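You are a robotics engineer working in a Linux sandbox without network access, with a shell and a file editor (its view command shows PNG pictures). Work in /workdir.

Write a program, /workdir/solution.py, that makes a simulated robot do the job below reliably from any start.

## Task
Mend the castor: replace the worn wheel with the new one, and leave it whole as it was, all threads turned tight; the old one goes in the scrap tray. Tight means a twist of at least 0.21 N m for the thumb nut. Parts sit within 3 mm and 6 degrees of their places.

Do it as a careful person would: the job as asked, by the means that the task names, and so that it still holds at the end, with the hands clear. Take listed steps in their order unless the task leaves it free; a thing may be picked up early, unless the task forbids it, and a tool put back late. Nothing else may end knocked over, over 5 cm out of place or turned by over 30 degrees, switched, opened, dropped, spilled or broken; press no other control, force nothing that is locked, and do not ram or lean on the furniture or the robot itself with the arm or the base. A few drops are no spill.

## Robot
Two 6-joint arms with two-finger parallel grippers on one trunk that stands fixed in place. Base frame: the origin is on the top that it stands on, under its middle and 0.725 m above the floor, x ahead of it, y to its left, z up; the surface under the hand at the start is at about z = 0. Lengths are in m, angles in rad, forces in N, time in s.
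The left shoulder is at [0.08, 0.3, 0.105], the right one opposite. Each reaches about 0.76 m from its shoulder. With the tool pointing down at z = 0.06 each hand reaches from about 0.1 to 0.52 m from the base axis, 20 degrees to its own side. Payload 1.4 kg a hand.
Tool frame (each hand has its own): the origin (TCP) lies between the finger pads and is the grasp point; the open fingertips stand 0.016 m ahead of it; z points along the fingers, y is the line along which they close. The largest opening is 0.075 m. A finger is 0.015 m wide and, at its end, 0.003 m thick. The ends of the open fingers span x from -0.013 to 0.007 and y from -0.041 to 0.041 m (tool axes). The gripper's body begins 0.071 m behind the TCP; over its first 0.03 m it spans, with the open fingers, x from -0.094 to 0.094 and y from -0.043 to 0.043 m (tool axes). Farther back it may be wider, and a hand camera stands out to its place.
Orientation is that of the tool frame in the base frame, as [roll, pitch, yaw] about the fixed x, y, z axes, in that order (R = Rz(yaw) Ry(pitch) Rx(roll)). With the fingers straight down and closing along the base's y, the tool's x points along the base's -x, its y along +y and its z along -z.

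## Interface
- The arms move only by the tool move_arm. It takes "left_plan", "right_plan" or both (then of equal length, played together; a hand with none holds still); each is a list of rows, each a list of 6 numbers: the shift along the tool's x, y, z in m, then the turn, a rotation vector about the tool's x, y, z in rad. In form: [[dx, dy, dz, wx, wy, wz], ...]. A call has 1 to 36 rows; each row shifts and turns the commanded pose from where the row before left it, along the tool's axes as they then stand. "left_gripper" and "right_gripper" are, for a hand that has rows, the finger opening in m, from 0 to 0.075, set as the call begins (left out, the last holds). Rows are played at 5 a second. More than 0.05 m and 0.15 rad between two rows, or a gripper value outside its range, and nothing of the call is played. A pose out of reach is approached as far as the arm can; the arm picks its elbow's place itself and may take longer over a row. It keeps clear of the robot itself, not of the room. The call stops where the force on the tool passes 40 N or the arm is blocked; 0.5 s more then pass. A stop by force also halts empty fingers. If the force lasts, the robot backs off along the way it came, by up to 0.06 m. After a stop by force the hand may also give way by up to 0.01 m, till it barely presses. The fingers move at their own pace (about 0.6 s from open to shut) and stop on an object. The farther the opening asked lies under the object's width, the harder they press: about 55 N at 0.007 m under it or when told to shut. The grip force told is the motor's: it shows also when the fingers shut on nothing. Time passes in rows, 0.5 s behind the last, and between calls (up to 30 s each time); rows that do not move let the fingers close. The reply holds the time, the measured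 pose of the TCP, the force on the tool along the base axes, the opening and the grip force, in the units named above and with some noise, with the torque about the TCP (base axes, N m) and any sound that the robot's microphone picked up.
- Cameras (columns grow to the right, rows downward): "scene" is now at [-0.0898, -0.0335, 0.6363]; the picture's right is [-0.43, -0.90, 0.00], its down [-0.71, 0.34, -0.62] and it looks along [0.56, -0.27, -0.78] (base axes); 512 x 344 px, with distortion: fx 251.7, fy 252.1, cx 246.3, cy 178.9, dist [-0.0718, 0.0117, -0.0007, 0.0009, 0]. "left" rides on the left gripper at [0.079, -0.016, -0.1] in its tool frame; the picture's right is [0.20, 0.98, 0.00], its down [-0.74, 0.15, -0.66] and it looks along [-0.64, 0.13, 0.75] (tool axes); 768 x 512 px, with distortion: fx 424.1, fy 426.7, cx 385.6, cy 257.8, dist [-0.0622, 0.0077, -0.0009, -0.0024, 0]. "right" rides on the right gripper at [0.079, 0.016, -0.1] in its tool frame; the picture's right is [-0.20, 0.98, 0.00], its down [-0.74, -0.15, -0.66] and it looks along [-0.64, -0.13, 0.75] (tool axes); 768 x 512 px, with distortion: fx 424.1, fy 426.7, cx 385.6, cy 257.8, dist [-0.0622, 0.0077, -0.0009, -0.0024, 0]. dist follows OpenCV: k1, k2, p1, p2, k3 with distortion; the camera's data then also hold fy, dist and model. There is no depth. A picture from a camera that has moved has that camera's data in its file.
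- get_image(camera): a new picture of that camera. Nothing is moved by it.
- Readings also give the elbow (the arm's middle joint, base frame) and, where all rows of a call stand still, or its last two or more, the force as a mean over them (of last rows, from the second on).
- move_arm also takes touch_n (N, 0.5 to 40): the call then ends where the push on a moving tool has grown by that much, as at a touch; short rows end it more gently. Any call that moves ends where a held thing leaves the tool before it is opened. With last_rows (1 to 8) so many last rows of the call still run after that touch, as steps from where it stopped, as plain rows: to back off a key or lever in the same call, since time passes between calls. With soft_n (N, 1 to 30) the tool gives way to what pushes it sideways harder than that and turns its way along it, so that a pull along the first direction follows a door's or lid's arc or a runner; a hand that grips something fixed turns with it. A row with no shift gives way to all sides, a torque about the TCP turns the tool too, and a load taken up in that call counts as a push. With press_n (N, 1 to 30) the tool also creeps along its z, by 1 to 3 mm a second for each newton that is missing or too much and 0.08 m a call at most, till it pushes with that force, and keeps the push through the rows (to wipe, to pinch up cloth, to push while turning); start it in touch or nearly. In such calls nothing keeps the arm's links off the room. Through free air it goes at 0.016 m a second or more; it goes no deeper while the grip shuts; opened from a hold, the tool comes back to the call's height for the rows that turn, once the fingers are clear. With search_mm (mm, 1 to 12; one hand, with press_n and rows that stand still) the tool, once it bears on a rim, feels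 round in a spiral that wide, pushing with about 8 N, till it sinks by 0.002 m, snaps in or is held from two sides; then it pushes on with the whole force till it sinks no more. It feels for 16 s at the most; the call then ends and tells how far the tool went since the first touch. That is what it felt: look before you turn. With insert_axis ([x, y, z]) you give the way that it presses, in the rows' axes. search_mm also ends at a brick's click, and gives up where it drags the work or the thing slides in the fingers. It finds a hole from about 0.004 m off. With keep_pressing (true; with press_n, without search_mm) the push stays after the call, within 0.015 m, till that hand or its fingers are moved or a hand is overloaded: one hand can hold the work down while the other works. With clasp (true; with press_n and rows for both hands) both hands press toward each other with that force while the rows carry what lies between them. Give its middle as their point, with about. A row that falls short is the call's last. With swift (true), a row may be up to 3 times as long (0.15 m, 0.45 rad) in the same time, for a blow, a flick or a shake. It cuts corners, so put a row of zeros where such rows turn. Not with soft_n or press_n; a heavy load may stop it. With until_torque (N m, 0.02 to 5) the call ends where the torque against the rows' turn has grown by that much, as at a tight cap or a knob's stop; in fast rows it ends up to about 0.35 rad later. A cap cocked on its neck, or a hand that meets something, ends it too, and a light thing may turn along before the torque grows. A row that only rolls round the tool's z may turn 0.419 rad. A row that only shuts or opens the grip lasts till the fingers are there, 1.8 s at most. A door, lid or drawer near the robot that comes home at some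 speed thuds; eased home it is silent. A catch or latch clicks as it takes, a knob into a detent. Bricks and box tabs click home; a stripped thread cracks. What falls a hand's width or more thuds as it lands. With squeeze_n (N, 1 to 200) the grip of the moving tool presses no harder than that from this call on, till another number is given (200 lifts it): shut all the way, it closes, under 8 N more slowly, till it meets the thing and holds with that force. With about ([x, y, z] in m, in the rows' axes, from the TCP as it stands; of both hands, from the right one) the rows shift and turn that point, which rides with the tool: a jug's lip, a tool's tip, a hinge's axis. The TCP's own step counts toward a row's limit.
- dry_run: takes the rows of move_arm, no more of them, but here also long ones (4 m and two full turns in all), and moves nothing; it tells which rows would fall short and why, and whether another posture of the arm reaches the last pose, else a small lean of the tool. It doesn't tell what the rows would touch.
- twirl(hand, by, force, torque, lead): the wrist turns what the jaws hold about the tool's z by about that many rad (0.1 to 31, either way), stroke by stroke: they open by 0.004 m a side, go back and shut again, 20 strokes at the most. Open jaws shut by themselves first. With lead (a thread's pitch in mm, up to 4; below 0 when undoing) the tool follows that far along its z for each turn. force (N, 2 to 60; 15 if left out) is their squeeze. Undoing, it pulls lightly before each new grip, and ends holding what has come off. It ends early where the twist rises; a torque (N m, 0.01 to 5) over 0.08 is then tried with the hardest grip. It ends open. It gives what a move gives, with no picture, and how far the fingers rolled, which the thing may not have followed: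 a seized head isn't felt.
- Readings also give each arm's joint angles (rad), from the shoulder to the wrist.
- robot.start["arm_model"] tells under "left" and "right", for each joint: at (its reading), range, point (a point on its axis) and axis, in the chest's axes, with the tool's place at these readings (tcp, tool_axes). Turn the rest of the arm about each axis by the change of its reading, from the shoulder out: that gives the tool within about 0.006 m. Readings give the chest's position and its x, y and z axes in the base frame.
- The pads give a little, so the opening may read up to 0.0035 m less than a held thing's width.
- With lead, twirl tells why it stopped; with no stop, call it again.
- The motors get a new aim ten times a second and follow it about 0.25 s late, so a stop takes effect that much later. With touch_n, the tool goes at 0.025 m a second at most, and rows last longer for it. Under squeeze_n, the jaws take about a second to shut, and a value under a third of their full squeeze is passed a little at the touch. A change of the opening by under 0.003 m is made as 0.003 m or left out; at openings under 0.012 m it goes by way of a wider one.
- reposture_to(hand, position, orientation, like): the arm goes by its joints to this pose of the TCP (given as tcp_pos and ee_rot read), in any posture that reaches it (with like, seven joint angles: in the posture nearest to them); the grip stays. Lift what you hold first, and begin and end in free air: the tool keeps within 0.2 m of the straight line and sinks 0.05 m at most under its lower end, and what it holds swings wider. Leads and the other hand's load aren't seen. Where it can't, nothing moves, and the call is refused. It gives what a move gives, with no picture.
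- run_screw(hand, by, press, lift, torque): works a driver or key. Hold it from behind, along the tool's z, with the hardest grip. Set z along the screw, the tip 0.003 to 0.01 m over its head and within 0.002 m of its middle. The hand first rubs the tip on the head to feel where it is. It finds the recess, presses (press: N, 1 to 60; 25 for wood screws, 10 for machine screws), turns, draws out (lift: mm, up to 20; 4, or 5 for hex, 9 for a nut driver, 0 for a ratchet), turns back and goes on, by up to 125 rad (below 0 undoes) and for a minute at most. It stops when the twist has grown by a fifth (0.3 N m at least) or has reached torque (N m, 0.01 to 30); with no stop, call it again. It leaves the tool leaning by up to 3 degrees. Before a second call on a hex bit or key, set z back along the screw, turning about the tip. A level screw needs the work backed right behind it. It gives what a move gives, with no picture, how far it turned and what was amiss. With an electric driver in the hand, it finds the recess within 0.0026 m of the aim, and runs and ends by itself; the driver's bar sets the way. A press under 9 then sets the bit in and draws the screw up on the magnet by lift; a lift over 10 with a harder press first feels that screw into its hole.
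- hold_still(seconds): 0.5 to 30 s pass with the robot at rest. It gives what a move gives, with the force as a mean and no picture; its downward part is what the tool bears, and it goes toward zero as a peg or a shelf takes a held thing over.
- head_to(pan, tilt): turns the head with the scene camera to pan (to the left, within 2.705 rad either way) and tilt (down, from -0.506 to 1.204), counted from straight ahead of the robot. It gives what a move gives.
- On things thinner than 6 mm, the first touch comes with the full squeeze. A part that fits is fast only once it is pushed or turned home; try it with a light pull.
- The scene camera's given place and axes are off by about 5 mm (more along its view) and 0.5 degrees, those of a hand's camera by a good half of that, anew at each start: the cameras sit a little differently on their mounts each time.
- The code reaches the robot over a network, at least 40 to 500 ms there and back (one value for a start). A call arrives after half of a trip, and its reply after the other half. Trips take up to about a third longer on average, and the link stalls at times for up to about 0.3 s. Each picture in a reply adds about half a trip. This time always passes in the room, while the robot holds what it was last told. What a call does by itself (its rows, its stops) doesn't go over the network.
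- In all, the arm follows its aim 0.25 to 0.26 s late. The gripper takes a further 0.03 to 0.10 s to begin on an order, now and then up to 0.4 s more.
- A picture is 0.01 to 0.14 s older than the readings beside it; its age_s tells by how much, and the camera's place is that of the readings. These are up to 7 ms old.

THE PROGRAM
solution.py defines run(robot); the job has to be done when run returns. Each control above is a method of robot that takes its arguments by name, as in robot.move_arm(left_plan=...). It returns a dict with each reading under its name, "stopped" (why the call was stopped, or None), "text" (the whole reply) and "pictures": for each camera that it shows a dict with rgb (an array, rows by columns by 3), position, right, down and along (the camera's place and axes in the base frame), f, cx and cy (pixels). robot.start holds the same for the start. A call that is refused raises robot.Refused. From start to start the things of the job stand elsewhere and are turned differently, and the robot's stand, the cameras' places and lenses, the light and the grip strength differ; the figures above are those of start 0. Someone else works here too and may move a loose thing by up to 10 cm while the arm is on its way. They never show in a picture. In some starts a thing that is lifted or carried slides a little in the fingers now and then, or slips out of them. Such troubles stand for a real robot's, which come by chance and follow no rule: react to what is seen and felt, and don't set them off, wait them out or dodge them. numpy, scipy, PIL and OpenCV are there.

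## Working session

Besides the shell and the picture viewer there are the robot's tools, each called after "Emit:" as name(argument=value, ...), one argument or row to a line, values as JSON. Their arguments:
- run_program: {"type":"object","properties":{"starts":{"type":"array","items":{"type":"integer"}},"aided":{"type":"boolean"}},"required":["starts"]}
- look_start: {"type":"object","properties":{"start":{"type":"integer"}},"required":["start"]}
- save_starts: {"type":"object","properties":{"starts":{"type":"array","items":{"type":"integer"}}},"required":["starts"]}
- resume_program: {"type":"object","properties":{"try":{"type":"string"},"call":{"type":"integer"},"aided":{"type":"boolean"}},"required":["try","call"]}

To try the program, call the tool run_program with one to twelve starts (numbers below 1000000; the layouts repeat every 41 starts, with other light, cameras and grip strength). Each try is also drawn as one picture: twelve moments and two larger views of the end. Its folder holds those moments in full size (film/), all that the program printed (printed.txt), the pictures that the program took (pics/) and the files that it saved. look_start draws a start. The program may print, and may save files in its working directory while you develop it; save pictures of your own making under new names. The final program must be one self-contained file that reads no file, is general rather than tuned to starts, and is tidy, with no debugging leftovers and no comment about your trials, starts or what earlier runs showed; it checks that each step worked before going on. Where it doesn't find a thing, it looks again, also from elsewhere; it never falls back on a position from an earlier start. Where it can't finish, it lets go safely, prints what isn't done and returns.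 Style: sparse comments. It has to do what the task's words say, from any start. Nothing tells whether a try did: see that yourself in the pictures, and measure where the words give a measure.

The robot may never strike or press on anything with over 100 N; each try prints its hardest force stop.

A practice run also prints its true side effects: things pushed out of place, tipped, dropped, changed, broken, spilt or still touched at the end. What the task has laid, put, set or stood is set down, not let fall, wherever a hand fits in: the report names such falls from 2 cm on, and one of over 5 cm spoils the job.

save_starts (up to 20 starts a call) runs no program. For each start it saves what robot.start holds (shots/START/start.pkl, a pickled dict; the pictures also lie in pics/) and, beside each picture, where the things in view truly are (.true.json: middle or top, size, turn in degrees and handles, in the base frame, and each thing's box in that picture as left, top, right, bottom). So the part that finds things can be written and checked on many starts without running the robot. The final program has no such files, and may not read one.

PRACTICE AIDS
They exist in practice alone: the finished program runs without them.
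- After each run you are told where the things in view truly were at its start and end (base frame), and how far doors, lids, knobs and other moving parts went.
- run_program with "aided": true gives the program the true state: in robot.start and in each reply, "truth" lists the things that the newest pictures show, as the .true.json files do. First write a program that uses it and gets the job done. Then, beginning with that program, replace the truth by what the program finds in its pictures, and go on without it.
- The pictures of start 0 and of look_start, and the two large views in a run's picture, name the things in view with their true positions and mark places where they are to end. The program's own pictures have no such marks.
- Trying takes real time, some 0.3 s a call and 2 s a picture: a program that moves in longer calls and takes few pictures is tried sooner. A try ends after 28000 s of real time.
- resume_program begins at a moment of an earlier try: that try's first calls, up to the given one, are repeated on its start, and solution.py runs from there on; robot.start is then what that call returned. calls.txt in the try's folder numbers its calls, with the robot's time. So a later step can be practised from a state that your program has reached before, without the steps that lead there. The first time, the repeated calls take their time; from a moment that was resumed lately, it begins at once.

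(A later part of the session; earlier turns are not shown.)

```bash
cd /workdir && cat sol/a.py
```

```text
"""Replace the wheel of a castor that lies in its holder, axle upright.

Edge models of the castor and its parts are fitted to the hand cameras' pictures. The fits tell where
the parts are and also correct the arms' joint readings. Models are drawn in mm, all else is in m.
"""
from itertools import islice, product

import cv2
import numpy as np
from scipy.ndimage import maximum_filter
from scipy.spatial import ConvexHull
from scipy.spatial.transform import Rotation

X, Y, Z = np.eye(3)
DOWN = np.diag([-1.0, 1.0, -1.0])
STILL = [0.0] * 6
FIXED = 0, 0
DEG = np.pi / 180
PADS = np.array([-0.0005, 0, 0.0105])


class Trouble(Exception):
    """A step that did not work."""


class Lost(Trouble):
    """A thing is not in sight anywhere."""


class Slipped(Trouble):
    """The part has left the fingers."""


# ---------------------------------------------------------------- geometry

def unit(v):
    v = np.asarray(v, float)
    return v / np.maximum(np.linalg.norm(v, axis=-1, keepdims=True), 1e-12)


def rot(v):
    return Rotation.from_rotvec(v).as_matrix()


def log(R):
    return Rotation.from_matrix(R).as_rotvec()


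def pose(R=np.eye(3), p=(0, 0, 0)):
    T = np.eye(4)
    T[:3, :3], T[:3, 3] = R, p
    return T


def inv(T):
    return pose(T[:3, :3].T, -T[:3, :3].T @ T[:3, 3])


def apply(T, points):
    return np.asarray(points) @ T[:3, :3].T + T[:3, 3]


def moved(T, shift):
    return pose(T[:3, :3], T[:3, 3] + shift)


def twist(x, centre):
    R = rot(x[3:])
    return pose(R, centre - R @ centre + x[:3])


def nearest_rotation(columns):
    u, _, v = np.linalg.svd(np.array(columns, float).T)
    return u @ v


def turn_between(a, b):
    axis = np.cross(a, b)
    return rot(unit(axis) * np.arctan2(np.linalg.norm(axis), np.dot(a, b)))


def bearing(v):
    return np.arctan2(v[1], v[0])


def wrap(angle, period=2 * np.pi):
    return (angle + period / 2) % period - period / 2


def tilt(T):
    return np.arccos(min(1.0, abs(T[2, 2])))


def roll(T):
    return np.arctan2(T[2, 1], T[2, 2])


def apart(a, b):
    return np.linalg.norm((np.asarray(a) - b)[..., :2], axis=-1)


# ---------------------------------------------------------------- pictures and edge models

def faint(image):
    """The slope at which an edge counts half: lower in the dark."""
    return np.clip(0.02 * image.mean(-1), 2, 4)


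class Picture:
    def __init__(self, data):
        self.rgb = np.asarray(data['rgb'])
        self.size = np.array(self.rgb.shape[1::-1])
        self.pose = pose(nearest_rotation([data['right'], data['down'], data['along']]), data['position'])
        self.f = np.array([data['f'], data.get('fy', data['f'])])
        self.c = np.array([data['cx'], data['cy']])
        self.dist = np.array(data.get('dist', np.zeros(5)), float)
        self.image = cv2.GaussianBlur(np.sqrt(self.rgb.astype(np.float32) + 12) * 16, (0, 0), 0.8)
        self.maps = None

    def project(self, points):
        x, y = np.clip(points[..., :2] / np.maximum(points[..., 2:], 1e-3), -1.7, 1.7).T
        k1, k2, p1, p2, k3 = self.dist
        r = x * x + y * y
        g = 1 + r * (k1 + r * (k2 + r * k3))
        bent = [x * g + 2 * p1 * x * y + p2 * (r + 2 * x * x), y * g + p1 * (r + 2 * y * y) + 2 * p2 * x * y]
        return np.array(bent).T * self.f + self.c

    def ray(self, uv):
        flat = ((np.asarray(uv, float) - self.c) / self.f).reshape(1, 1, 2)
        return unit([*cv2.undistortPoints(flat, np.eye(3), self.dist).ravel(), 1])

    def shows(self, points):
        uv = self.project(points)
        return (points[..., 2] > 0.02) & ((uv > 3) & (uv < self.size - 4)).all(-1)

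    def sample(self, uv):
        uv = uv.astype(np.float32)
        return cv2.remap(self.image, uv[..., 0], uv[..., 1], cv2.INTER_LINEAR,
                         borderMode=cv2.BORDER_REPLICATE)

    def edge_maps(self):
        """How much each pixel looks like an edge, for twelve directions."""
        if self.maps is None:
            smooth = cv2.GaussianBlur(self.image, (0, 0), 0.8)
            gx, gy = cv2.Sobel(smooth, -1, 1, 0) / 8, cv2.Sobel(smooth, -1, 0, 1) / 8
            xx, xy, yy = (a.sum(2) for a in (gx * gx, gx * gy, gy * gy))
            size = np.sqrt(xx + yy)
            weight, maps = size / (size + faint(smooth)), []
            for c, s in zip(np.cos(np.arange(12) * np.pi / 12), np.sin(np.arange(12) * np.pi / 12)):
                share = (c * c * xx + 2 * c * s * xy + s * s * yy) / (size * size + 1e-6)
                maps.append(cv2.GaussianBlur((share ** 6 - 0.226) * weight, (0, 0), 1.6))
            self.maps = np.array(maps, np.float32)
        return self.maps


class Shape:
    """Samples along the edges of a rigid thing, and convex solids that hide what is behind it.

    A sample holds: place, tangent, the normals of its two faces, rounding, and for a pole its side."""

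    def __init__(self, step=2.5):
        self.step, self.edges, self.solids = step, np.zeros((0, 14)), []

    def add(self, other, shift):
        edges = other.edges.copy()
        edges[:, :3] += shift
        self.edges = np.vstack([self.edges, edges])
        self.solids += [np.c_[s[:, :3], s[:, 3] + s[:, :3] @ shift] for s in other.solids]

    def edge(self, points, tangent, n1, n2, radius=0, side=0):
        one = np.ones((len(points), 1))
        columns = [points / 1e3, unit(tangent), unit(n1), unit(n2), radius / 1e3, side]
        self.edges = np.vstack([self.edges, np.hstack([c * one for c in columns])])

    def line(self, a, b, n1=Z, n2=Z, radius=0, side=0, step=None):
        a, b = np.array(a, float), np.array(b, float)
        n = max(1, round(np.linalg.norm(b - a) / (step or self.step)))
        self.edge(a + np.outer((np.arange(n) + 0.5) / n, b - a), b - a, n1, n2, radius, side)

    def ring(self, r, z, n1=(0, 1), n2=(0, 1), at=(0, 0), radius=0, arc=(0, 2 * np.pi)):
        n = max(2, round((arc[1] - arc[0]) * max(r, 5) / self.step))
        a = arc[0] + (np.arange(n) + 0.5) / n * (arc[1] - arc[0])
        out = np.c_[np.cos(a), np.sin(a), 0 * a]
        self.edge(out * r + [*at, z], np.cross(Z, out), out * n1[0] + Z * n1[1], out * n2[0] + Z * n2[1],
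                  radius)

    def solid(self, points):
        planes = np.unique(np.round(ConvexHull(np.array(points, float)).equations, 5), axis=0)
        self.solids.append(planes * [1, 1, 1, -1e-3])

    def block(self, low, high):
        self.solid([(x, y, z) for x in (low[0], high[0]) for y in (low[1], high[1])
                    for z in (low[2], high[2])])

    def sector(self, profile, angles=np.arange(12) * np.pi / 6, at=(0, 0)):
        self.solid([(at[0] + r * np.cos(a), at[1] + r * np.sin(a), z) for a in angles for r, z in profile])

    def pole(self, r, z0, z1, at=(0, 0)):
        for side in (-1, 1):
            self.line([*at, z0], [*at, z1], X, X, r, side)
        self.sector([(r, z0), (r, z1)], at=at)

    def box(self, low, high, r):
        low, high, axes = np.array(low, float), np.array(high, float), np.eye(3)
        for a, b, c in ((0, 1, 2), (1, 2, 0), (2, 0, 1)):
            for sb, sc in ((-1, -1), (-1, 1), (1, -1), (1, 1)):
                start = np.where(axes[b] * sb + axes[c] * sc > 0, high - r, low + r)
                self.line(start, start + axes[a] * (high - low - 2 * r), axes[b] * sb, axes[c] * sc, r)
        self.block(low + 0.45 * r, high - 0.45 * r)

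    def slab(self, x, y0, y1, z0, z1, corner, r):
        """A plate with round corners and edges."""
        centres = [(x - corner, y1 - corner), (corner - x, y1 - corner),
                   (corner - x, y0 + corner), (x - corner, y0 + corner)]
        for z, n in ((z0 + r, -1), (z1 - r, 1)):
            for k, out in enumerate((X, Y, -X, -Y)):
                a, b = (np.r_[c, z] + out * (corner - r) for c in (centres[k - 1], centres[k]))
                self.line(a, b, out, n * Z, r)
                self.ring(corner - r, z, (1, 0), (0, n), centres[k], r, (k * np.pi / 2, (k + 1) * np.pi / 2))
        self.solid([(cx + (corner - r / 2) * dx, cy + (corner - r / 2) * dy, z) for cx, cy in centres
                    for dx, dy in ((1, 0), (0, 1), (-1, 0), (0, -1)) for z in (z0 + r / 2, z1 - r / 2)])

    def seen(self, T):
        """Points and tangents in the camera's frame, and weights: 0 for edges that face away."""
        c, t, n1, n2, r, side = np.split(self.edges, [3, 6, 9, 12, 13], axis=1)
        eye = inv(T)[:3, 3] - c
        eye -= (eye * t).sum(1, keepdims=True) * t
        sine = np.clip(r / np.linalg.norm(eye, axis=1, keepdims=True), 0, 0.9)
        eye, middle = unit(eye), unit(n1 + n2)
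        f1, f2 = ((eye * n).sum(1, keepdims=True) > 0 for n in (n1, n2))
        out = np.cross(t, eye)
        out *= np.where(side != 0, side, np.sign((out * middle).sum(1, keepdims=True)))
        crease = f1 & f2 & (side == 0)
        points = c + r * np.where(crease, middle, out * np.sqrt(1 - sine ** 2) + eye * sine)
        weight = (f1 | f2 | (side != 0)) * np.where(crease & (r > 0), 0.15, 1)
        return apply(T, points), t @ T[:3, :3].T, weight[:, 0]

    def holds(self, T, points, margin):
        local = apply(inv(T), points)
        return any((local @ planes[:, :3].T < planes[:, 3] + margin).all(1).any() for planes in self.solids)

    def hides(self, T, points, grow):
        eye = inv(T)[:3, 3]
        rays = apply(inv(T), points) - eye
        hidden = np.zeros(len(points), bool)
        for planes in self.solids:
            slope = rays @ planes[:, :3].T
            t = (planes[:, 3] + grow - planes[:, :3] @ eye) / np.where(slope == 0, 1e-12, slope)
            hidden |= np.where(slope < 0, t, 0).max(1) < np.minimum(np.where(slope >= 0, t, 1).min(1), 1)
        return hidden


class Fit:
    """hits counts the samples that met an edge; score is their share, least its lowest in any direction."""

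    def __init__(self, T, cov, hits=0.0, score=0.0, least=0.0):
        self.pose, self.cov, self.hits, self.score, self.least = T, cov, hits, score, least
        self.merit = hits * score


def visible(pic, shape, T, screens):
    points, _, weight = shape.seen(T)
    index = np.flatnonzero((weight > 0) & pic.shows(points))
    for screen, place, grow in [(shape, T, -0.0004), *screens]:
        index = index[~screen.hides(place, points[index], grow)]
    return index


def outline(pic, points, tangents):
    """Pixels, normals and foreshortening of edge samples."""
    uv = pic.project(points)
    step = pic.project(points + 1e-4 * tangents) - uv
    length = np.linalg.norm(step, axis=1) * points[:, 2] / (1e-4 * pic.f[0])
    return uv, unit(step[:, ::-1] * [-1, 1]), np.minimum(length, 1)


def nearest_edges(pic, uv, normal, spread):
    """The likeliest edge pixel along each normal, and its strength from 0 to 1."""
    reach = np.ceil(2 * spread + 0.5)
    steps = np.arange(-reach - 1.5, reach + 1.51, 0.5)
    across = uv[:, None] + steps[:, None] * normal[:, None]
    along = (normal[:, ::-1] * [1, -1])[:, None]
    profile = np.mean([pic.sample(across + k * along) for k in (-2.4, -1.2, 0, 1.2, 2.4)], axis=0)
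    slope = np.linalg.norm(profile[:, 2:] - profile[:, :-2], axis=2)
    a, b, c = slope[:, :-2], slope[:, 1:-1], slope[:, 2:]
    offset = steps[2:-2] + np.clip(0.25 * (a - c) / np.minimum(a - 2 * b + c, -1e-6), -0.5, 0.5)
    strength = np.where((b >= a) & (b > c), b * b / (b * b + faint(profile[:, 2:-2]) ** 2), 0)
    merit = strength * np.sqrt(b) * np.exp(-0.5 * (offset / (1.3 * spread)) ** 2)
    best = np.arange(len(uv)), merit.argmax(1)
    return uv + normal * offset[best][:, None], strength[best]


def refine(pic, shape, T, screens, centre, slack, prior=None, axes=None, widest=6):
    """Fit a pose to the edges. slack is the prior's spread along and about the axes, at the centre."""
    prior = T if prior is None else prior
    basis = np.kron(np.eye(2), prior[:3, :3] if axes is None else axes)
    stiffness = basis @ np.diag(1 / np.square(slack)) @ basis.T
    for stage, spread in enumerate(s for s in (6, 4, 2.5, 1.5, 1.2, 1) if s <= widest):
        if stage in (0, 2):
            index = visible(pic, shape, T, screens)
        if len(index) < 6:
            return Fit(T, np.linalg.inv(stiffness))
        points, tangents, weight = (a[index] for a in shape.seen(T))
        uv, normal, length = outline(pic, points, tangents)
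        weight = weight * length
        goal, strength = nearest_edges(pic, uv, normal, spread)
        for _ in range(3):
            c, uv = apply(T, centre), pic.project(points)
            g = np.stack([((pic.project(points + 1e-6 * e) - uv) * normal).sum(1) for e in (X, Y, Z)], 1)
            J = np.hstack([g, np.cross(points - c, g)]) / 1e-6
            miss = ((goal - uv) * normal).sum(1)
            w = weight * strength / (1 + (miss / (0.6 * spread)) ** 2) ** 2 / (0.8 * spread) ** 2
            pull = np.r_[apply(prior, centre) - c, log(prior[:3, :3] @ T[:3, :3].T)]
            H = J.T @ (J * w[:, None]) + stiffness
            change = twist(np.linalg.solve(H, J.T @ (w * miss) + stiffness @ pull), c)
            T, points = change @ T, apply(change, points)
    met = weight * strength * np.exp(-0.5 * (miss / 0.8) ** 2)
    facing = np.cos(bearing(normal.T) - np.arange(8)[:, None] * np.pi / 8) ** 8
    least = (facing @ met / (facing @ weight + 0.5)).min()
    return Fit(T, np.linalg.inv(H), met.sum(), met.sum() / weight.sum(), least)


def slide(pic, shape, T, screens, centre, reach, turns=(0,), scales=(1,), sides=1):
    """Shift, turn and scale the outline in the picture. Gives (merit, pose) for the best matches.

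    The edges are sorted by direction into so many sides, of which the worst counts."""
    index = visible(pic, shape, T, screens)
    if len(index) < 12:
        return []
    points, tangents, weight = (a[index[::len(index) // 350 + 1]] for a in shape.seen(T))
    c, maps, found = apply(T, centre), pic.edge_maps(), []
    shifts = np.arange(-reach, reach + 1, 2)
    for turn in turns:
        for scale in scales:
            change = twist(np.r_[c * (1 / scale - 1), unit(c) * turn], c)
            uv, normal, length = outline(pic, apply(change, points), tangents @ change[:3, :3].T)
            bins = np.round(bearing(normal.T) * 12 / np.pi).astype(int) % 12
            merit = np.zeros((sides, len(shifts), len(shifts)), np.float32)
            for k, (u, v), w in zip(bins, np.round(uv).astype(int) - reach, weight * length):
                i, j = max(0, (1 - v) // 2), max(0, (1 - u) // 2)
                patch = maps[k, v + 2 * i:max(0, v + 2 * reach + 1):2, u + 2 * j:max(0, u + 2 * reach + 1):2]
                merit[k * sides // 12, i:i + patch.shape[0], j:j + patch.shape[1]] += w * patch
            totals = np.bincount(bins * sides // 12, weight * length, sides) + 1
            merit = (merit / totals[:, None, None]).min(0)
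            peaks = (merit == cv2.dilate(merit, np.ones((5, 5)))) & (merit > 0.6 * merit.max())
            found += [(merit[i, j], shifts[[j, i]], change) for i, j in zip(*np.nonzero(peaks))]
    best = []
    for merit, shift, change in sorted(found, key=lambda f: -f[0])[:60]:
        if len(best) < 3 and all(np.hypot(*(shift - b[1])) > 5 for b in best):
            swing = turn_between(unit(c), pic.ray(pic.project(c) + shift))
            best.append((merit, shift, pose(swing) @ change @ T))
    return [(merit, place) for merit, _, place in best]


def scan(pic, shape, T, screens, centre, axes, spans):
    """Try a grid of shifts along the axes and turns about them, each span as (step, count either way).

    Gives the best few poses."""
    index = visible(pic, shape, T, screens)
    if len(index) < 12:
        return []
    points, tangents, weight = (a[index[::len(index) // 150 + 1]] for a in shape.seen(T))
    _, normal, length = outline(pic, points, tangents)
    bins, c = np.round(bearing(normal.T) * 12 / np.pi).astype(int) % 12, apply(T, centre)
    grid = np.meshgrid(*(step * np.arange(-count, count + 1) for step, count in spans), indexing='ij')
    moves = np.stack(grid, -1).reshape(-1, 2, 3) @ axes.T
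    tried = points + moves[:, :1] + np.cross(moves[:, 1:], points - c)
    u, v = np.clip(np.round(pic.project(tried.astype(np.float32))), 0, pic.size - 1).astype(int).T
    merit = ((weight * length) @ pic.edge_maps()[bins[:, None], v, u]).reshape(grid[0].shape)
    peaks = np.flatnonzero(merit == maximum_filter(merit, 5))
    return [twist(moves[k].ravel(), c) @ T for k in peaks[np.argsort(-merit.ravel()[peaks])[:4]]]
```

```bash
cd /workdir && cat sol/b.py sol/c.py
```

```text
# ---------------------------------------------------------------- the things
# The castor's frame: origin on the table under the axle, z up, the holder toward -y.
# A part's frame: origin in the middle of its underside.

def fork_shape():
    s = Shape()
    s.box([-50.2, -165.1, 8.2], [50.2, 39.5, 24.1], 3.7)
    s.box([-23.8, -155.9, 18], [23.8, -128.4, 76.9], 2.5)
    s.box([-19.3, -106.1, 31.4], [19.3, -72.1, 93.6], 2.3)
    s.slab(17.3, -105, 17, 24, 32.6, 10, 1)
    s.ring(11, 37.2, (1, 0), (0, 1))
    s.pole(6, 38, 92)
    for y, top in ((0, 127.6), (-88, 118.7)):
        s.pole(4, 94, top - 1, (0, y))
        s.ring(3, top, (1, 1), (0, 1), (0, y))
    mat = [(-91.1, -456, 8.6), (130.9, -456, 8.6), (130.9, 456, 8.6), (-91.1, 456, 8.6)]
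    for k in range(4):
        s.line(mat[k - 1], mat[k], step=8)
    return s


def wheel_shape():
    s = Shape()
    s.ring(18, 44, (1, 0), (0, 1))
    s.pole(18, 30, 44)
    s.ring(12.95, 44)
    s.ring(6.3, 44)
    s.ring(43.85, 35, (-1, 0), (0, 1))
    s.ring(51, 36)
    s.ring(58, 35, (0.15, 1), (1, 0.6))
    s.ring(61.4, 29.4, (1, 0.6), (1, 0), radius=0.3)
    s.ring(61.4, 14.6, (1, 0), (1, -0.6), radius=0.3)
    s.sector([(18, 0), (46, 15), (46, 29), (18, 30)])
    tyre = [(45.5, 9), (45.5, 35), (57.5, 34.5), (61, 29), (61, 15), (57.5, 9.5)]
    for k in range(16):
        s.sector(tyre, np.array([k, k + 1]) * np.pi / 8)
    return s


def bush_shape(bore, *steps):
    """Each step: radius, bottom and top, from the top one down."""
    s = Shape(1.5)
    s.ring(steps[0][0], steps[0][2], (1, 0), (0, 1))
    s.ring(bore, steps[0][2])
    s.ring(bore, 0, (0, -1), (0, -1))
    for r, bottom, top in steps:
        s.ring(r, bottom, (1, 0), (0, -1))
        s.pole(r, bottom, top)
    return s


def cap_shape():
    s = Shape(1.5)
    s.ring(3.85, 0, (0, -1), (0, -1))
    s.ring(9.05, 0, (1, 0), (0, -1))
    s.ring(9.05, 11.7, (1, 0), (1, 1.5), radius=0.01)
    s.pole(9.05, 0, 11.7)
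    s.sector([(9, 11), (5, 14.5)])
    return s


def plate_shape():
    s = Shape()
    s.slab(16.9, -60.9, 60.9, 0, 10, 9.8, 1.1)
    for y in (-44, 44):
        s.ring(4.4, 9.6, at=(0, y))
    return s


def tray_shape():
    s = Shape(1.5)
    for k, out in enumerate((X, Y, -X, -Y)):
        along = np.cross(Z, out)
        s.line(83.2 * out - 71 * along + 26.5 * Z, 83.2 * out + 71 * along + 26.5 * Z, step=5)
        s.ring(12.2, 26.5, at=71 * (out + along)[:2], arc=(k * np.pi / 2, (k + 1) * np.pi / 2))
        s.solid([r * out + t * along + z * Z for r in (79, 83) for t in (-79, 79) for z in (0, 26)])
    return s


def finger_outline(gap):
    s = Shape(1.8)
    for side in (-1, 1):
        corners = np.array([(-39.76, 0, -30), (-6.9, 0, 15.06), (5.77, 0, 15.31), (5.77, 2.81, 15.31),
                            (6.78, 7.03, -12.83), (7.26, 21.56, -48.82)])
        corners[:, 1] = side * (gap * 500 + corners[:, 1])
        for a, b in zip(corners, corners[1:]):
            s.line(a + 0.7 * unit(b - a), b - 0.7 * unit(b - a), X, X)
    return s


def hand_shape(gap):
    s = Shape()
    sections = [(-7, 6, 2.9, 15.5), (-27.5, 7, 7.1, -13), (-54, 7.5, 22, -49), (-54, 7.5, 23, -75)]
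    for side in (-1, 1):
        for pair in zip(sections, sections[1:]):
            s.solid([(x, side * (gap * 500 + y), z) for far, near, thick, z in pair
                     for x in (far, near) for y in (0, thick)])
    s.block([-60, -70, -90], [9, 70, -57])
    return s


def hand_points(gap):
    """Points over the hand's outside, for keeping it clear of things."""
    z = np.arange(15.5, -71, -6.5)
    far = np.interp(-z, [-15.5, 4, 15, 26, 35, 41, 45, 50], [-7, -20, -30, -40, -50, -60, -70, -95])
    thick = np.interp(-z, [-15.5, 13, 49], [3, 7, 23])
    fingers = [(x, side * (gap * 500 + y), h) for h, f, t in zip(z, far, thick) for side in (-1, 1)
               for x in np.linspace(f, 7, 3 + int(-f / 14)) for y in (0, t)]
    body = [(x, y, -71) for x in np.linspace(-94, 100, 20) for y in np.linspace(-48, 48, 10)]
    return np.array(fingers + body) / 1e3


class Thing:
    """Something that lies on the table. turns: the turns about its axis that look different.

    A fit's rating must pass likely to be followed, and certain to be believed after a search."""
    likely, certain, sides = 0.45, 0.55, 1

    def __init__(self, name, shape, radius, height, turns=(0,)):
        self.name, self.shape, self.turns = name, shape, np.array(turns) * DEG
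        self.radius, self.height = radius / 1e3, height / 1e3
        self.middle = Z * self.height / 2
        self.pose, self.seated = None, False
        self.fit = None  # DEV

    def depth(self, T):
        """How far it reaches below its middle."""
        return self.radius * np.sin(tilt(T)) + self.height / 2 * np.cos(tilt(T))

    def foot(self, T):
        return apply(T, self.middle) - Z * self.depth(T)

    def resting(self, R):
        """Its pose in this attitude, over the ground under its middle."""
        return pose(R, Z * self.depth(R) - R @ self.middle)

    def stances(self):
        """Groups of ways it may lie, likeliest first, each with the heights it may lie at."""
        return [([pose(rot(Z * turn)) for turn in self.turns], [0])]

    def slack(self, T):
        return 0.02, 0.02, 0.0005, 0.003, 0.003, 0.2

    def rating(self, pic, fit):
        return fit.score

    def askew(self, T):
        return False


class Part(Thing):
    """A part of the castor. tips: how high over its underside the fingertips grip it."""
    asides = [0]

    def __init__(self, name, shape, radius, height, width, seat, tips, squeeze, turns=(0,)):
        super().__init__(name, shape, radius, height, turns)
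        self.width, self.tips, self.squeeze = width / 1e3, tips / 1e3, squeeze
        self.seat = np.array(seat) / 1e3
        self.free = 0.1187 if seat[1] < -80 else 0.1276
        self.entry = 0.093 if seat[2] < 90 else 0.1187 if seat[1] else self.free
        self.gap = self.width + 0.016
        self.seated, self.proud = True, 0
        self.offset = self.gripped = self.lean = None
        self.lifted = False

    def hold(self, lean, pads=None):
        """The part's pose in the tool's frame, for a grip that leans outward about the closing line."""
        R = rot(Z * np.pi / 2) @ rot(-Y * lean) @ DOWN
        if pads is None:
            pads = Z * (self.tips + 0.005 + 0.0064 * abs(np.sin(lean)))
        return inv(pose(R, pads - R @ PADS))

    def hover(self, T):
        """How far the fingertips must rise from the grip to be clear of it."""
        return 2 * self.depth(T) - self.tips + 0.012


class SmallPart(Part):
    """A round part that may land any way up, and on top of other things."""
    likely, certain, sides, steepest = 0.35, 0.62, 3, 180

    def tipped(self, *angles):
        return [self.resting(rot(Z * heading) @ rot(X * angle * DEG)) for angle in angles if angle <= self.steepest
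                for heading in np.linspace(0, 2 * np.pi, max(1, round(12 * np.sin(angle * DEG))), False)]

    def stances(self):
        return [(self.tipped(0, 180), [0]), (self.tipped(90), [0]),
                (self.tipped(0, 30, 60, 90, 120, 150, 180), [0, 0.024, 0.045, 0.066, 0.104])]

    def slack(self, T):
        tipping = 0.2 if self.askew(T) else 0.03
        return 0.02, 0.02, 0.008 if self.foot(T)[2] > 0.018 else 0.003, tipping, tipping, 0.2

    def rating(self, pic, fit):
        return fit.least

    def askew(self, T):
        return T[2, 2] < np.cos(15 * DEG) or self.foot(T)[2] > 0.018

    def hold_askew(self, T, lean):
        """The grip on it as it lies at T, for a hand that leans so far from the upright."""
        return self.hold(lean - roll(T), apply(inv(T), self.foot(T) + Z * max(self.depth(T), 0.0095)))


class Cap(SmallPart):
    def rating(self, pic, fit):
        inside = pic.project(apply(fit.pose, 0.7 * self.shape.edges[:, :3] + 0.3 * self.middle))
        u, v = np.clip(inside, 0, pic.size - 1).astype(int).T
        r, g, b = pic.rgb[v, u].T
        yellow = (b < 0.6 * g) & (g > 0.45 * r)
        fit.yellow = yellow.mean(), np.median(b / (g + 1.)), np.median(g / (r + 1.))  # DEV
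        return fit.least + 0.2 if yellow.mean() > 0.4 else 0


class Plate(Part):
    """Where there is no room to grip its middle, it is first moved by one end."""
    asides = [0, -0.03, 0.03, -0.048, 0.048]

    def slack(self, T):
        return 0.02, 0.02, 0.003, 0.03, 0.03, 0.2

    def rating(self, pic, fit):
        return min(fit.score, fit.least + 0.2)


class Wheel(Part):
    likely = 0.58

    def __init__(self, name):
        super().__init__(name, wheel_shape(), 62, 44, 36, (0, 0, 37), 32, 45)

    def depth(self, T):
        return self.height / 2

    def stances(self):
        tilts = [rot(rot(Z * a) @ X * 14 * DEG) for a in np.arange(8) * np.pi / 4]
        return super().stances() + [([self.resting(R) for R in tilts], [0])]

    def slack(self, T):
        return 0.02, 0.02, 0.005, 0.15, 0.15, 0.2


# ---------------------------------------------------------------- the arms

def heading_of(T):
    """Where a downward tool faces: away from its camera."""
    return bearing(T[:3, 1]) - np.pi / 2


def standing(point, heading):
    """The pose of an upright part whose y axis has this heading."""
    return pose(rot(Z * (heading - np.pi / 2)), point)


class Arm:
    """Kinematics, a running estimate of the readings' errors, and moves to true poses."""
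    JOINTS = [0, 1, 3, 4, 5, 6]
    PLAY = np.array([0.2, 0.1, 0.1, 0.15, 0.2, 0.25]) * DEG

    def __init__(self, job, name):
        self.job, self.name = job, name
        model, chest = job.now['arm_model'][name], np.array(job.now['chest position'])
        self.rest, self.limits = np.array(model['at'])[self.JOINTS], np.array(model['range'])[self.JOINTS]
        self.limits[2, 0] = 0.7  # a straighter elbow reads its own friction as a large force
        self.pivots = np.array(model['point'])[self.JOINTS] + chest
        self.axes = unit(np.array(model['axis'])[self.JOINTS])
        self.home = pose(nearest_rotation(model['tool_axes']), model['tcp'] + chest)
        # joint offsets, shift of the base, and joint play that holds only near where it was seen
        self.error = np.zeros(15)
        self.cov = np.diag(np.r_[np.array([2, 0.7, 0.7, 3, 3, 4]) * DEG, [0.012] * 3, self.PLAY] ** 2)
        self.seen_at = None
        self.mount = self.fit = None
        self.load = None
        self.snapped = False
        self.descent = []
        self.aim = self.reading()

    def forward(self, q):
        T, axes, pivots = np.eye(4), [], []
        for axis, pivot, angle in zip(self.axes, self.pivots, q - self.rest):
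            axes.append(T[:3, :3] @ axis)
            pivots.append(apply(T, pivot))
            T = T @ twist(np.r_[0, 0, 0, axis * angle], pivot)
        T = T @ self.home
        return T, np.hstack([np.cross(axes, T[:3, 3] - pivots), axes]).T

    def inverse(self, goal, q):
        for _ in range(30):
            T, J = self.forward(q)
            miss = np.r_[goal[:3, 3] - T[:3, 3], log(goal[:3, :3] @ T[:3, :3].T)]
            if np.abs(miss).max() < 2e-5:
                return q
            step = np.linalg.solve(J.T @ J + 1e-5 * np.eye(6), J.T @ miss)
            q = q + step * min(1, 0.4 / np.abs(step).max())
        return None

    def sense(self, what):
        return np.array(self.job.now[f'{self.name}_{what}'])

    def reading(self):
        return pose(Rotation.from_euler('xyz', self.sense('ee_rot')).as_matrix(), self.sense('tcp_pos'))

    def joints(self):
        told = self.sense('joint angles')[self.JOINTS]
        q = self.inverse(self.reading(), told)
        return told if q is None else q

    def play_kept(self, q):
        return np.zeros(6) if self.seen_at is None else np.exp(-np.abs(q - self.seen_at) / 0.15)

    def at(self):
        """Where the tool truly is."""
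        q = self.joints()
        return moved(self.forward(q + self.error[:6] + self.error[9:] * self.play_kept(q))[0], self.error[6:9])

    def solve(self, goal):
        """The joint readings at which the tool truly has this pose."""
        q = self.rest.copy()
        azimuth = self.azimuth(goal[:3, 3])
        q[0], q[5] = azimuth * self.axes[0, 2], wrap(heading_of(goal) - azimuth) * self.axes[5, 2]
        q = self.inverse(moved(goal, -self.error[6:9]), q)
        if q is None:
            return None
        q = q - self.error[:6]
        return q - self.error[9:] * self.play_kept(q)

    def learn(self, seen, noise):
        q = self.joints()
        kept = self.play_kept(q)
        fade = np.r_[np.ones(9), kept]
        before = self.error = self.error * fade
        drift = np.r_[[0] * 6, [1e-8] * 3, self.PLAY ** 2 * (1.25 - kept ** 2)]
        self.cov = self.cov * np.outer(fade, fade) + np.diag(drift)
        self.seen_at = q
        for _ in range(2):
            T, J = self.forward(q + self.error[:6] + self.error[9:])
            H = np.hstack([J, np.eye(6)[:, :3], J])
            miss = np.r_[seen[:3, 3] - T[:3, 3] - self.error[6:9], log(seen[:3, :3] @ T[:3, :3].T)]
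            gain = self.cov @ H.T @ np.linalg.inv(H @ self.cov @ H.T + noise)
            self.error = before + gain @ (miss + H @ (self.error - before))
        self.cov = self.cov - gain @ H @ self.cov

    def allow_for_sag(self):
        self.cov[:6, :6] += np.eye(6) * (0.4 * DEG) ** 2

    def azimuth(self, point):
        return bearing(point - self.pivots[0])

    def reaches(self, *goals, margin=0.015):
        for goal in goals:
            q = self.solve(goal)
            if q is None or np.minimum(q - self.limits[:, 0], self.limits[:, 1] - q).min() < margin:
                return False
        return True

    def within_limits(self, q):
        """These joint angles with the wrist short of its ends, and the TCP kept in its place."""
        over = q - np.clip(q, self.limits[:, 0] + 0.01, self.limits[:, 1] - 0.01)
        J = self.forward(q)[1][:3]
        return q - over + np.r_[np.linalg.solve(J[:, :3], J @ over), 0, 0, 0]

    def leaning(self, goal, pivot=None):
        """This pose, leaned outward as far as the wrist needs."""
        pivot = apply(goal, PADS) if pivot is None else pivot
        across = rot(Z * self.azimuth(pivot)) @ Y
        for lean in np.r_[0:8, 8:60:2] * DEG:
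            T = twist(np.r_[0, 0, 0, -lean * across], pivot) @ goal
            if self.reaches(T):
                return T
        raise Trouble(f'the {self.name} arm cannot reach {np.round(goal[:3, 3], 2)}')

    def overlook(self, point, distance, yaw=0):
        """A pose that points at this place from above."""
        R = rot(Z * (self.azimuth(point) + yaw)) @ DOWN
        return self.leaning(pose(R, point + Z * distance), point if apart(point, self.pivots[0]) > 0.22 else None)

    def play(self, rows, gap=None, **options):
        """Gives why the rows were not played to their end, or None."""
        if gap is not None:
            options[self.name + '_gripper'] = float(gap)
        for first in range(0, len(rows), 36):
            some = rows[first:first + 36]
            reply = self.job.now = self.job.robot.move_arm(**{self.name + '_plan': some}, **options)
            self.snapped |= 'snap' in reply['text'].partition('heard')[2].partition('\n')[0]
            stop = reply['stopped'] or next((key for key in reply if 'reach' in key), None)
            for row in some:
                self.aim = self.aim @ pose(rot(row[3:]), row[:3])
            if stop:
                self.aim = self.reading()
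            if self.load and self.lost():
                raise Slipped(f'the {self.load.name} slipped out of the fingers')
            if stop:
                return stop
        return None

    def must(self, stop):
        if stop:
            raise Trouble(f'the {self.name} arm was stopped: {stop}')

    def rows_through(self, path):
        rows, T = [], self.aim
        for goal in path:
            step = inv(T) @ goal
            rows.append([*np.round(step[:3, 3], 4).tolist(), *np.round(log(step[:3, :3]), 3).tolist()])
            T = T @ pose(rot(rows[-1][3:]), rows[-1][:3])
        return rows

    def go(self, *goals, step=0.04, turn=0.14, trim=False, **options):
        """Move through true poses. With trim, the present lag behind the aim is made up for."""
        q = self.inverse(self.aim, self.joints())
        q = self.joints() if q is None else q
        lag = q - self.joints() if trim else 0
        path = [self.aim]
        for goal in goals:
            end = self.solve(goal)
            if end is None:
                raise Trouble(f'the {self.name} arm cannot reach {np.round(goal[:3, 3], 2)}')
            end, count, excess = self.within_limits(end + lag), 1, 2
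            while excess > 1:
                leg = [self.forward(q + (end - q) * (k + 1) / count)[0] for k in range(count)]
                hops = [inv(a) @ b for a, b in zip(path[-1:] + leg, leg)]
                excess = max(max(np.linalg.norm(h[:3, 3]) / step, np.linalg.norm(log(h[:3, :3])) / turn)
                             for h in hops)
                count = max(count + 1, int(count * excess))
            path, q = path + leg, end
        return self.play(self.rows_through(path[1:]), **options)

    def settle(self, goal, tolerance=0.001):
        """Go down to this pose and make up for the lag. False if the hand lands on something."""
        push = max(0, self.sense('wrist_force')[2])
        for k in range(3):
            stop = self.go(goal, step=0.004, trim=k > 0)
            miss = (self.at() - goal)[:3, 3]
            if stop or miss[2] > 0.002 and self.sense('wrist_force')[2] > push + 10:
                return False
            if np.abs(miss).max() < tolerance:
                break
        return True

    def grip(self, part, squeeze, over=0.003):
        """Shut the fingers. Tells whether they hold something as wide as this part."""
        for _ in range(3):
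            self.play([STILL] * 2, 0, squeeze_n=squeeze)
            if self.sense('finger_gap') < part.width + 0.001:
                break
        return -0.005 < self.sense('finger_gap') - part.width < over

    def open(self, gap):
        self.load = None
        self.play([STILL], gap)

    def lost(self):
        return self.sense('finger_gap') < self.load.width - 0.007

    def holding(self):
        """Where the held part is."""
        return self.at() @ self.load.offset
```

```bash
cd /workdir && cat sol/d.py
```

```text
# ---------------------------------------------------------------- seeing

class View:
    """A picture with the transform from the base frame to its camera, and what blocks the sight."""

    def __init__(self, pic, T, screens):
        self.pic, self.T, self.screens = pic, T, screens


class Bench:
    """What is known about the things and the hands, kept up to date by looking."""

    def __init__(self, robot):
        self.robot, self.now = robot, robot.start
        self.arms = self.left, self.right = Arm(self, 'left'), Arm(self, 'right')
        self.fork, self.castor = fork_shape(), None
        nut = bush_shape(4.15, (14.8, 4, 14), (9, 0, 4))
        self.cap = Cap('cap', cap_shape(), 9, 15, 18, (0, 0, 119), 1.5, 25)
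        self.axle_nut = SmallPart('axle nut', nut, 15, 14, 29.5, (0, 0, 104), 3.5, 28)
        self.rear_nut = SmallPart('rear nut', nut, 15, 14, 29.5, (0, -88, 104), 3.5, 28)
        self.plate = Plate('side plate', plate_shape(), 62, 10, 34, (0, -44, 94), 1.5, 40, range(0, 180, 12))
        self.spacer = SmallPart('spacer', bush_shape(6.35, (11, 0, 12.1)), 11, 12, 22, (0, 0, 81), 2, 25)
        self.spacer.steepest = 90
        self.worn, self.new = Wheel('worn wheel'), Wheel('new wheel')
        self.new.seated = False
        self.tray = Thing('scrap tray', tray_shape(), 100, 28, range(0, 90, 10))
        self.parts = [self.cap, self.axle_nut, self.rear_nut, self.plate, self.spacer, self.worn, self.new]

    def assembly(self, without=None):
        shape = Shape()
        shape.add(self.fork, np.zeros(3))
        for part in self.parts:
            if part.seated and part is not without:
                shape.add(part.shape, part.seat + Z * part.proud)
        return shape

    def lying(self, without=None):
        return [t for t in [self.tray, *self.parts] if t.pose is not None and t is not without]

    def obstacles(self, without=None):
        return [(self.assembly(without), self.castor)] + [(t.shape, t.pose) for t in self.lying(without)]

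    def on_board(self, point):
        """How far this place lies inside the board's edge."""
        x, y, _ = apply(inv(self.castor), point).T
        return np.minimum(0.115 - abs(x - 0.02), 0.46 - abs(y))

    def ground(self, point):
        return np.array([point[0], point[1], 0.0086 if self.on_board(point) > 0 else 0])

    def picture(self, camera):
        return Picture(self.robot.get_image(camera=camera)['pictures'][camera])

    def measure_mount(self, arm, pic):
        """Find the hand camera's place on the hand by the outline of the open fingers."""
        shape, told = finger_outline(0.075), inv(pic.pose) @ arm.reading()
        starts = slide(pic, shape, told, [], np.zeros(3), 50, scales=(0.92, 0.96, 1, 1.04, 1.08))
        slack = [0.004] * 3 + [0.003] * 3
        fit = max((refine(pic, shape, S, [], np.zeros(3), slack, told) for _, S in starts),
                  key=lambda f: f.hits)
        arm.mount = fit.pose
        return fit.score > 0.5

    def measure_castor(self, pic):
        """Find the castor in a scene picture, starting from what is yellow like its cap."""
        r, g, b = cv2.GaussianBlur(pic.rgb.astype(np.float32), (0, 0), 1).transpose(2, 0, 1)
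        yellow = (np.minimum(0.8 * r, g) - b) / (r + g + 60)
        yellow -= cv2.GaussianBlur(yellow, (0, 0), 5)
        rows, columns = np.nonzero(yellow == cv2.dilate(yellow, np.ones((9, 9))))
        shape, centre, spots, starts = self.assembly(), np.array([0, -0.04, 0.08]), [], []
        for k in np.argsort(-yellow[rows, columns])[:60]:
            ray = pic.pose[:3, :3] @ pic.ray((columns[k], rows[k]))
            point = pic.pose[:3, 3] + ray * (0.127 - pic.pose[2, 3]) / min(ray[2], -0.01)
            if 0.1 < point[0] < 0.45 and abs(point[1]) < 0.4:
                spots.append(point * [1, 1, 0])
        for point in spots[:4]:
            for heading in np.arange(0, 360, 8) * DEG:
                T = inv(pic.pose) @ standing(point, heading)
                starts += slide(pic, shape, T, [], centre, 6)[:1]
        slack, axes = [0.01, 0.01, 0.002, 0.005, 0.005, 0.1], pic.pose[:3, :3].T
        fits = [refine(pic, shape, S, [], centre, slack, axes=axes, widest=2.5)
                for _, S in sorted(starts, key=lambda s: -s[0])[:4]]
        fit = max(fits, key=lambda f: f.hits, default=None)
        if fit:
            turned = (fit.pose @ twist(np.r_[0, 0, 0, 0, 0, a * DEG], centre) for a in np.arange(-7, 7.1, 0.7))
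            fit = max((refine(pic, shape, S, [], centre, slack, axes=axes, widest=4) for S in turned),
                      key=lambda f: f.hits)
        if fit and fit.score > 0.45:
            T = pic.pose @ fit.pose
            self.castor = standing(apply(T, Z * 0.08) * [1, 1, 0], bearing(T[:3, 1]))
            return View(pic, fit.pose @ inv(self.castor), [])

    def look(self, arm, without=None):
        """Take a hand picture; measure the held part, and the hand's place by the castor."""
        pic, hand = self.picture(arm.name), hand_shape(arm.sense('finger_gap'))
        screens = [(hand, arm.mount, 0.0015)]
        if arm.load:
            self.measure_load(arm, pic, [(hand, arm.mount, 0.0006)])
            screens.append((arm.load.shape, arm.mount @ arm.load.offset, 0.002))
        self.measure_hand(arm, pic, screens, self.assembly(without))
        return View(pic, arm.mount @ inv(arm.at()), screens)

    def measure_load(self, arm, pic, screens):
        """Measure the held part. It stays near where it was gripped, unless it is clearly elsewhere.

        A small part shows no depth: it is taken to move sideways while it stands, along its axis once lifted."""
        part = arm.load
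        up, middle = unit(part.gripped[:3, 2] * [1, 0, 1]), apply(part.gripped, part.middle) * [1, 0, 1]
        squared = np.array([-Y, np.cross(Y, up), up]).T
        T = arm.mount @ pose(squared, middle - squared @ part.middle)
        axes, slack = T[:3, :3], np.array([0.0004, 0.0004, 0.0004, 0.03, 0.01, 0.01])
        fit = refine(pic, part.shape, T, screens, part.middle, slack, widest=2.5)
        if part.radius > 0.03:
            counts, freedom = (14, 12, 12), (15, 15, 6)
        else:
            counts, freedom = ((8, 12, 4), (1, 15, 6)) if part.lifted else ((8, 1, 4), (15, 1, 6))
        spans = [FIXED, *zip((0.001, 0.001, 0.0012 / part.radius), counts), FIXED, FIXED]
        slack[1:4] *= freedom
        for start in scan(pic, part.shape, T, screens, part.middle, axes, spans):
            other = refine(pic, part.shape, start, screens, part.middle, slack, T, axes, 2.5)
            if other.hits > 1.15 * fit.hits + 3:
                fit = other
                part.gripped = inv(arm.mount) @ fit.pose
        part.offset = inv(arm.mount) @ fit.pose
        part.fit = fit  # DEV

    def measure_hand(self, arm, pic, screens, shape):
        T, centre, fits = arm.mount @ inv(arm.at()) @ self.castor, (0, -0.04, 0.08), []
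        if arm.seen_at is not None:
            slack = [0.004] * 3 + [0.015] * 3
            fits.append(refine(pic, shape, T, screens, centre, slack))
            if fits[0].score < 0.7:
                starts = slide(pic, shape, T, screens, centre, 24, np.arange(-2, 3) * DEG)
                others = [refine(pic, shape, S, screens, centre, slack, T) for _, S in starts]
                fits += [f for f in others if f.score > 0.68 and f.hits > 1.15 * fits[0].hits]
        if not fits or fits[-1].score < 0.55 and len(visible(pic, shape, T, screens)) > 300:
            reach = 50 if fits else 110
            starts = slide(pic, shape, T, screens, centre, reach, np.arange(-8, 9, 2) * DEG, (0.93, 1, 1.07))
            fits += [refine(pic, shape, S, screens, centre, [0.01] * 3 + [0.1] * 3) for _, S in starts]
        fit = arm.fit = max(fits, key=lambda f: f.hits, default=Fit(T, None))
        if fit.score > 0.5 and fit.hits > 40:
            camera = self.castor @ inv(fit.pose)
            seen = camera @ arm.mount
            G = np.kron(np.eye(2), camera[:3, :3])
            G[:3, 3:] = np.cross(np.eye(3), seen[:3, 3] - apply(self.castor, centre)) @ camera[:3, :3]
            doubt = 4 + (250 / fit.hits) ** 2
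            arm.learn(seen, doubt * G @ fit.cov @ G.T + np.diag([5e-5] * 3 + [5e-4] * 3) ** 2)

    def screens(self, view, thing):
        return view.screens + [(shape, view.T @ T, 0.001) for shape, T in self.obstacles(thing)]

    def best_fit(self, view, thing, starts, widths=(6,)):
        """The best fit from these pairs of start and prior, if it is good enough."""
        screens = self.screens(view, thing)

        def fitted(start, prior, widest):
            return prior, refine(view.pic, thing.shape, start, screens, thing.middle, thing.slack(prior),
                                 view.T @ prior, view.T[:3, :3], widest)

        fits = [fitted(view.T @ start, prior, w) for (start, prior), w in product(starts, widths)]
        for prior, fit in sorted(fits, key=lambda f: -f[1].merit)[:1]:
            sight = unit(apply(fit.pose, thing.middle))
            fits += [fitted(moved(fit.pose, sight * d), prior, 2.5) for d in (-0.007, -0.003, 0, 0.003, 0.007)]
        good = [f for _, f in fits if f.hits > 0.2 * thing.shape.seen(f.pose)[2].sum()
                and thing.rating(view.pic, f) > min(0.45, thing.likely)]
        return max(good, key=lambda f: f.merit, default=None)

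    def vacant(self, thing, point):
        """Whether a thing may be here: short of the leaflet, and not where another part is known to be."""
        others = [apply(self.castor, p.seat) if p.seated else apply(p.pose, p.middle) for p in self.parts
                  if p not in (thing, self.plate) and (p.seated or p.pose is not None)]
        return apply(inv(self.castor), point)[0] < 0.19 and all(apart(point, p) > 0.014 for p in others)

    def match(self, view, thing, guesses, reach):
        screens, eye, starts = self.screens(view, thing), inv(view.T)[:3, 3], []
        for guess in guesses:
            middle = apply(guess, thing.middle)
            for merit, S in slide(view.pic, thing.shape, view.T @ guess, screens, thing.middle, reach,
                                  sides=thing.sides):
                ray = apply(inv(view.T) @ S, thing.middle) - eye
                level = eye + ray * (middle[2] - eye[2]) / ray[2]
                starts.append((merit, level, moved(guess, eye + ray - middle), moved(guess, level - middle)))
        starts = (s[2:] for s in sorted(starts, key=lambda s: -s[0]) if self.vacant(thing, s[1]))
        return self.best_fit(view, thing, list(islice(starts, 8 + len(guesses) // 50)))

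    def locate(self, view, thing):
        """Measure a lying thing at or near the place where it is expected. Gives the rating, or 0."""
        T = view.T @ thing.pose
        step = 4 * np.linalg.norm(T[:3, 3]) / view.pic.f[0]
        spans = [(step, 12), (step, 12), (0.003, 2), FIXED, FIXED, (0.03, 2 * (len(thing.turns) > 1))]
        around = scan(view.pic, thing.shape, T, self.screens(view, thing), thing.middle, view.T[:3, :3], spans)
        fit, *others = (self.best_fit(view, thing, [(inv(view.T) @ S, thing.pose) for S in starts], (2.5, 6))
                        for starts in ([T], around))
        if isinstance(thing, SmallPart):
            foot = thing.foot(thing.pose)
            others += [self.match(view, thing, [moved(S, foot) for S in stances], 40)
                       for stances, _ in thing.stances()[:3 if thing.askew(thing.pose) else 2]]
        for other in filter(None, others):
            if not fit or other.merit > 1.2 * fit.merit and other.score > fit.score - 0.03:
                fit = other
        rating = thing.rating(view.pic, fit) if fit else 0
        if rating < thing.likely:
            return 0
        thing.pose = inv(view.T) @ fit.pose
        thing.fit = fit  # DEV
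        return rating

    def spots(self, view, thing, step, height):
        """Places all over the view where a thing could lie: on the table, or at this height on another."""
        eye, obstacles = inv(view.T), self.obstacles(thing)
        for uv in product(*(np.arange(step / 2, size, step) for size in view.pic.size)):
            ray = eye[:3, :3] @ view.pic.ray(uv)
            point = eye[:3, 3] + ray * (height + thing.middle[2] - eye[2, 3]) / min(ray[2], -0.01)
            x, y, _ = apply(inv(self.castor), point)
            if -0.3 < x < 0.2 and abs(y) < 0.6 and apart(point, eye[:3, 3]) < 3 * eye[2, 3]:
                if not height:
                    yield self.ground(point)
                elif any(shape.holds(T, [point - thing.middle], 0.018) for shape, T in obstacles):
                    yield point - thing.middle

    def search(self, view, thing):
        """Look for a thing all over this view. Gives the best fit's rating, or 0."""
        step, rating = 32 if isinstance(thing, Wheel) and view.pic.size[0] < 600 else 80, 0
        for stances, heights in thing.stances():
            spots = [spot for height in heights for spot in self.spots(view, thing, step, height)]
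            fit = self.match(view, thing, [moved(S, p) for p in spots for S in stances], step // 2 + 6)
            if fit and thing.rating(view.pic, fit) > rating:
                thing.pose, rating = inv(view.T) @ fit.pose, thing.rating(view.pic, fit)
                thing.fit = fit  # DEV
            if rating > 0.7:
                break
        return rating
```

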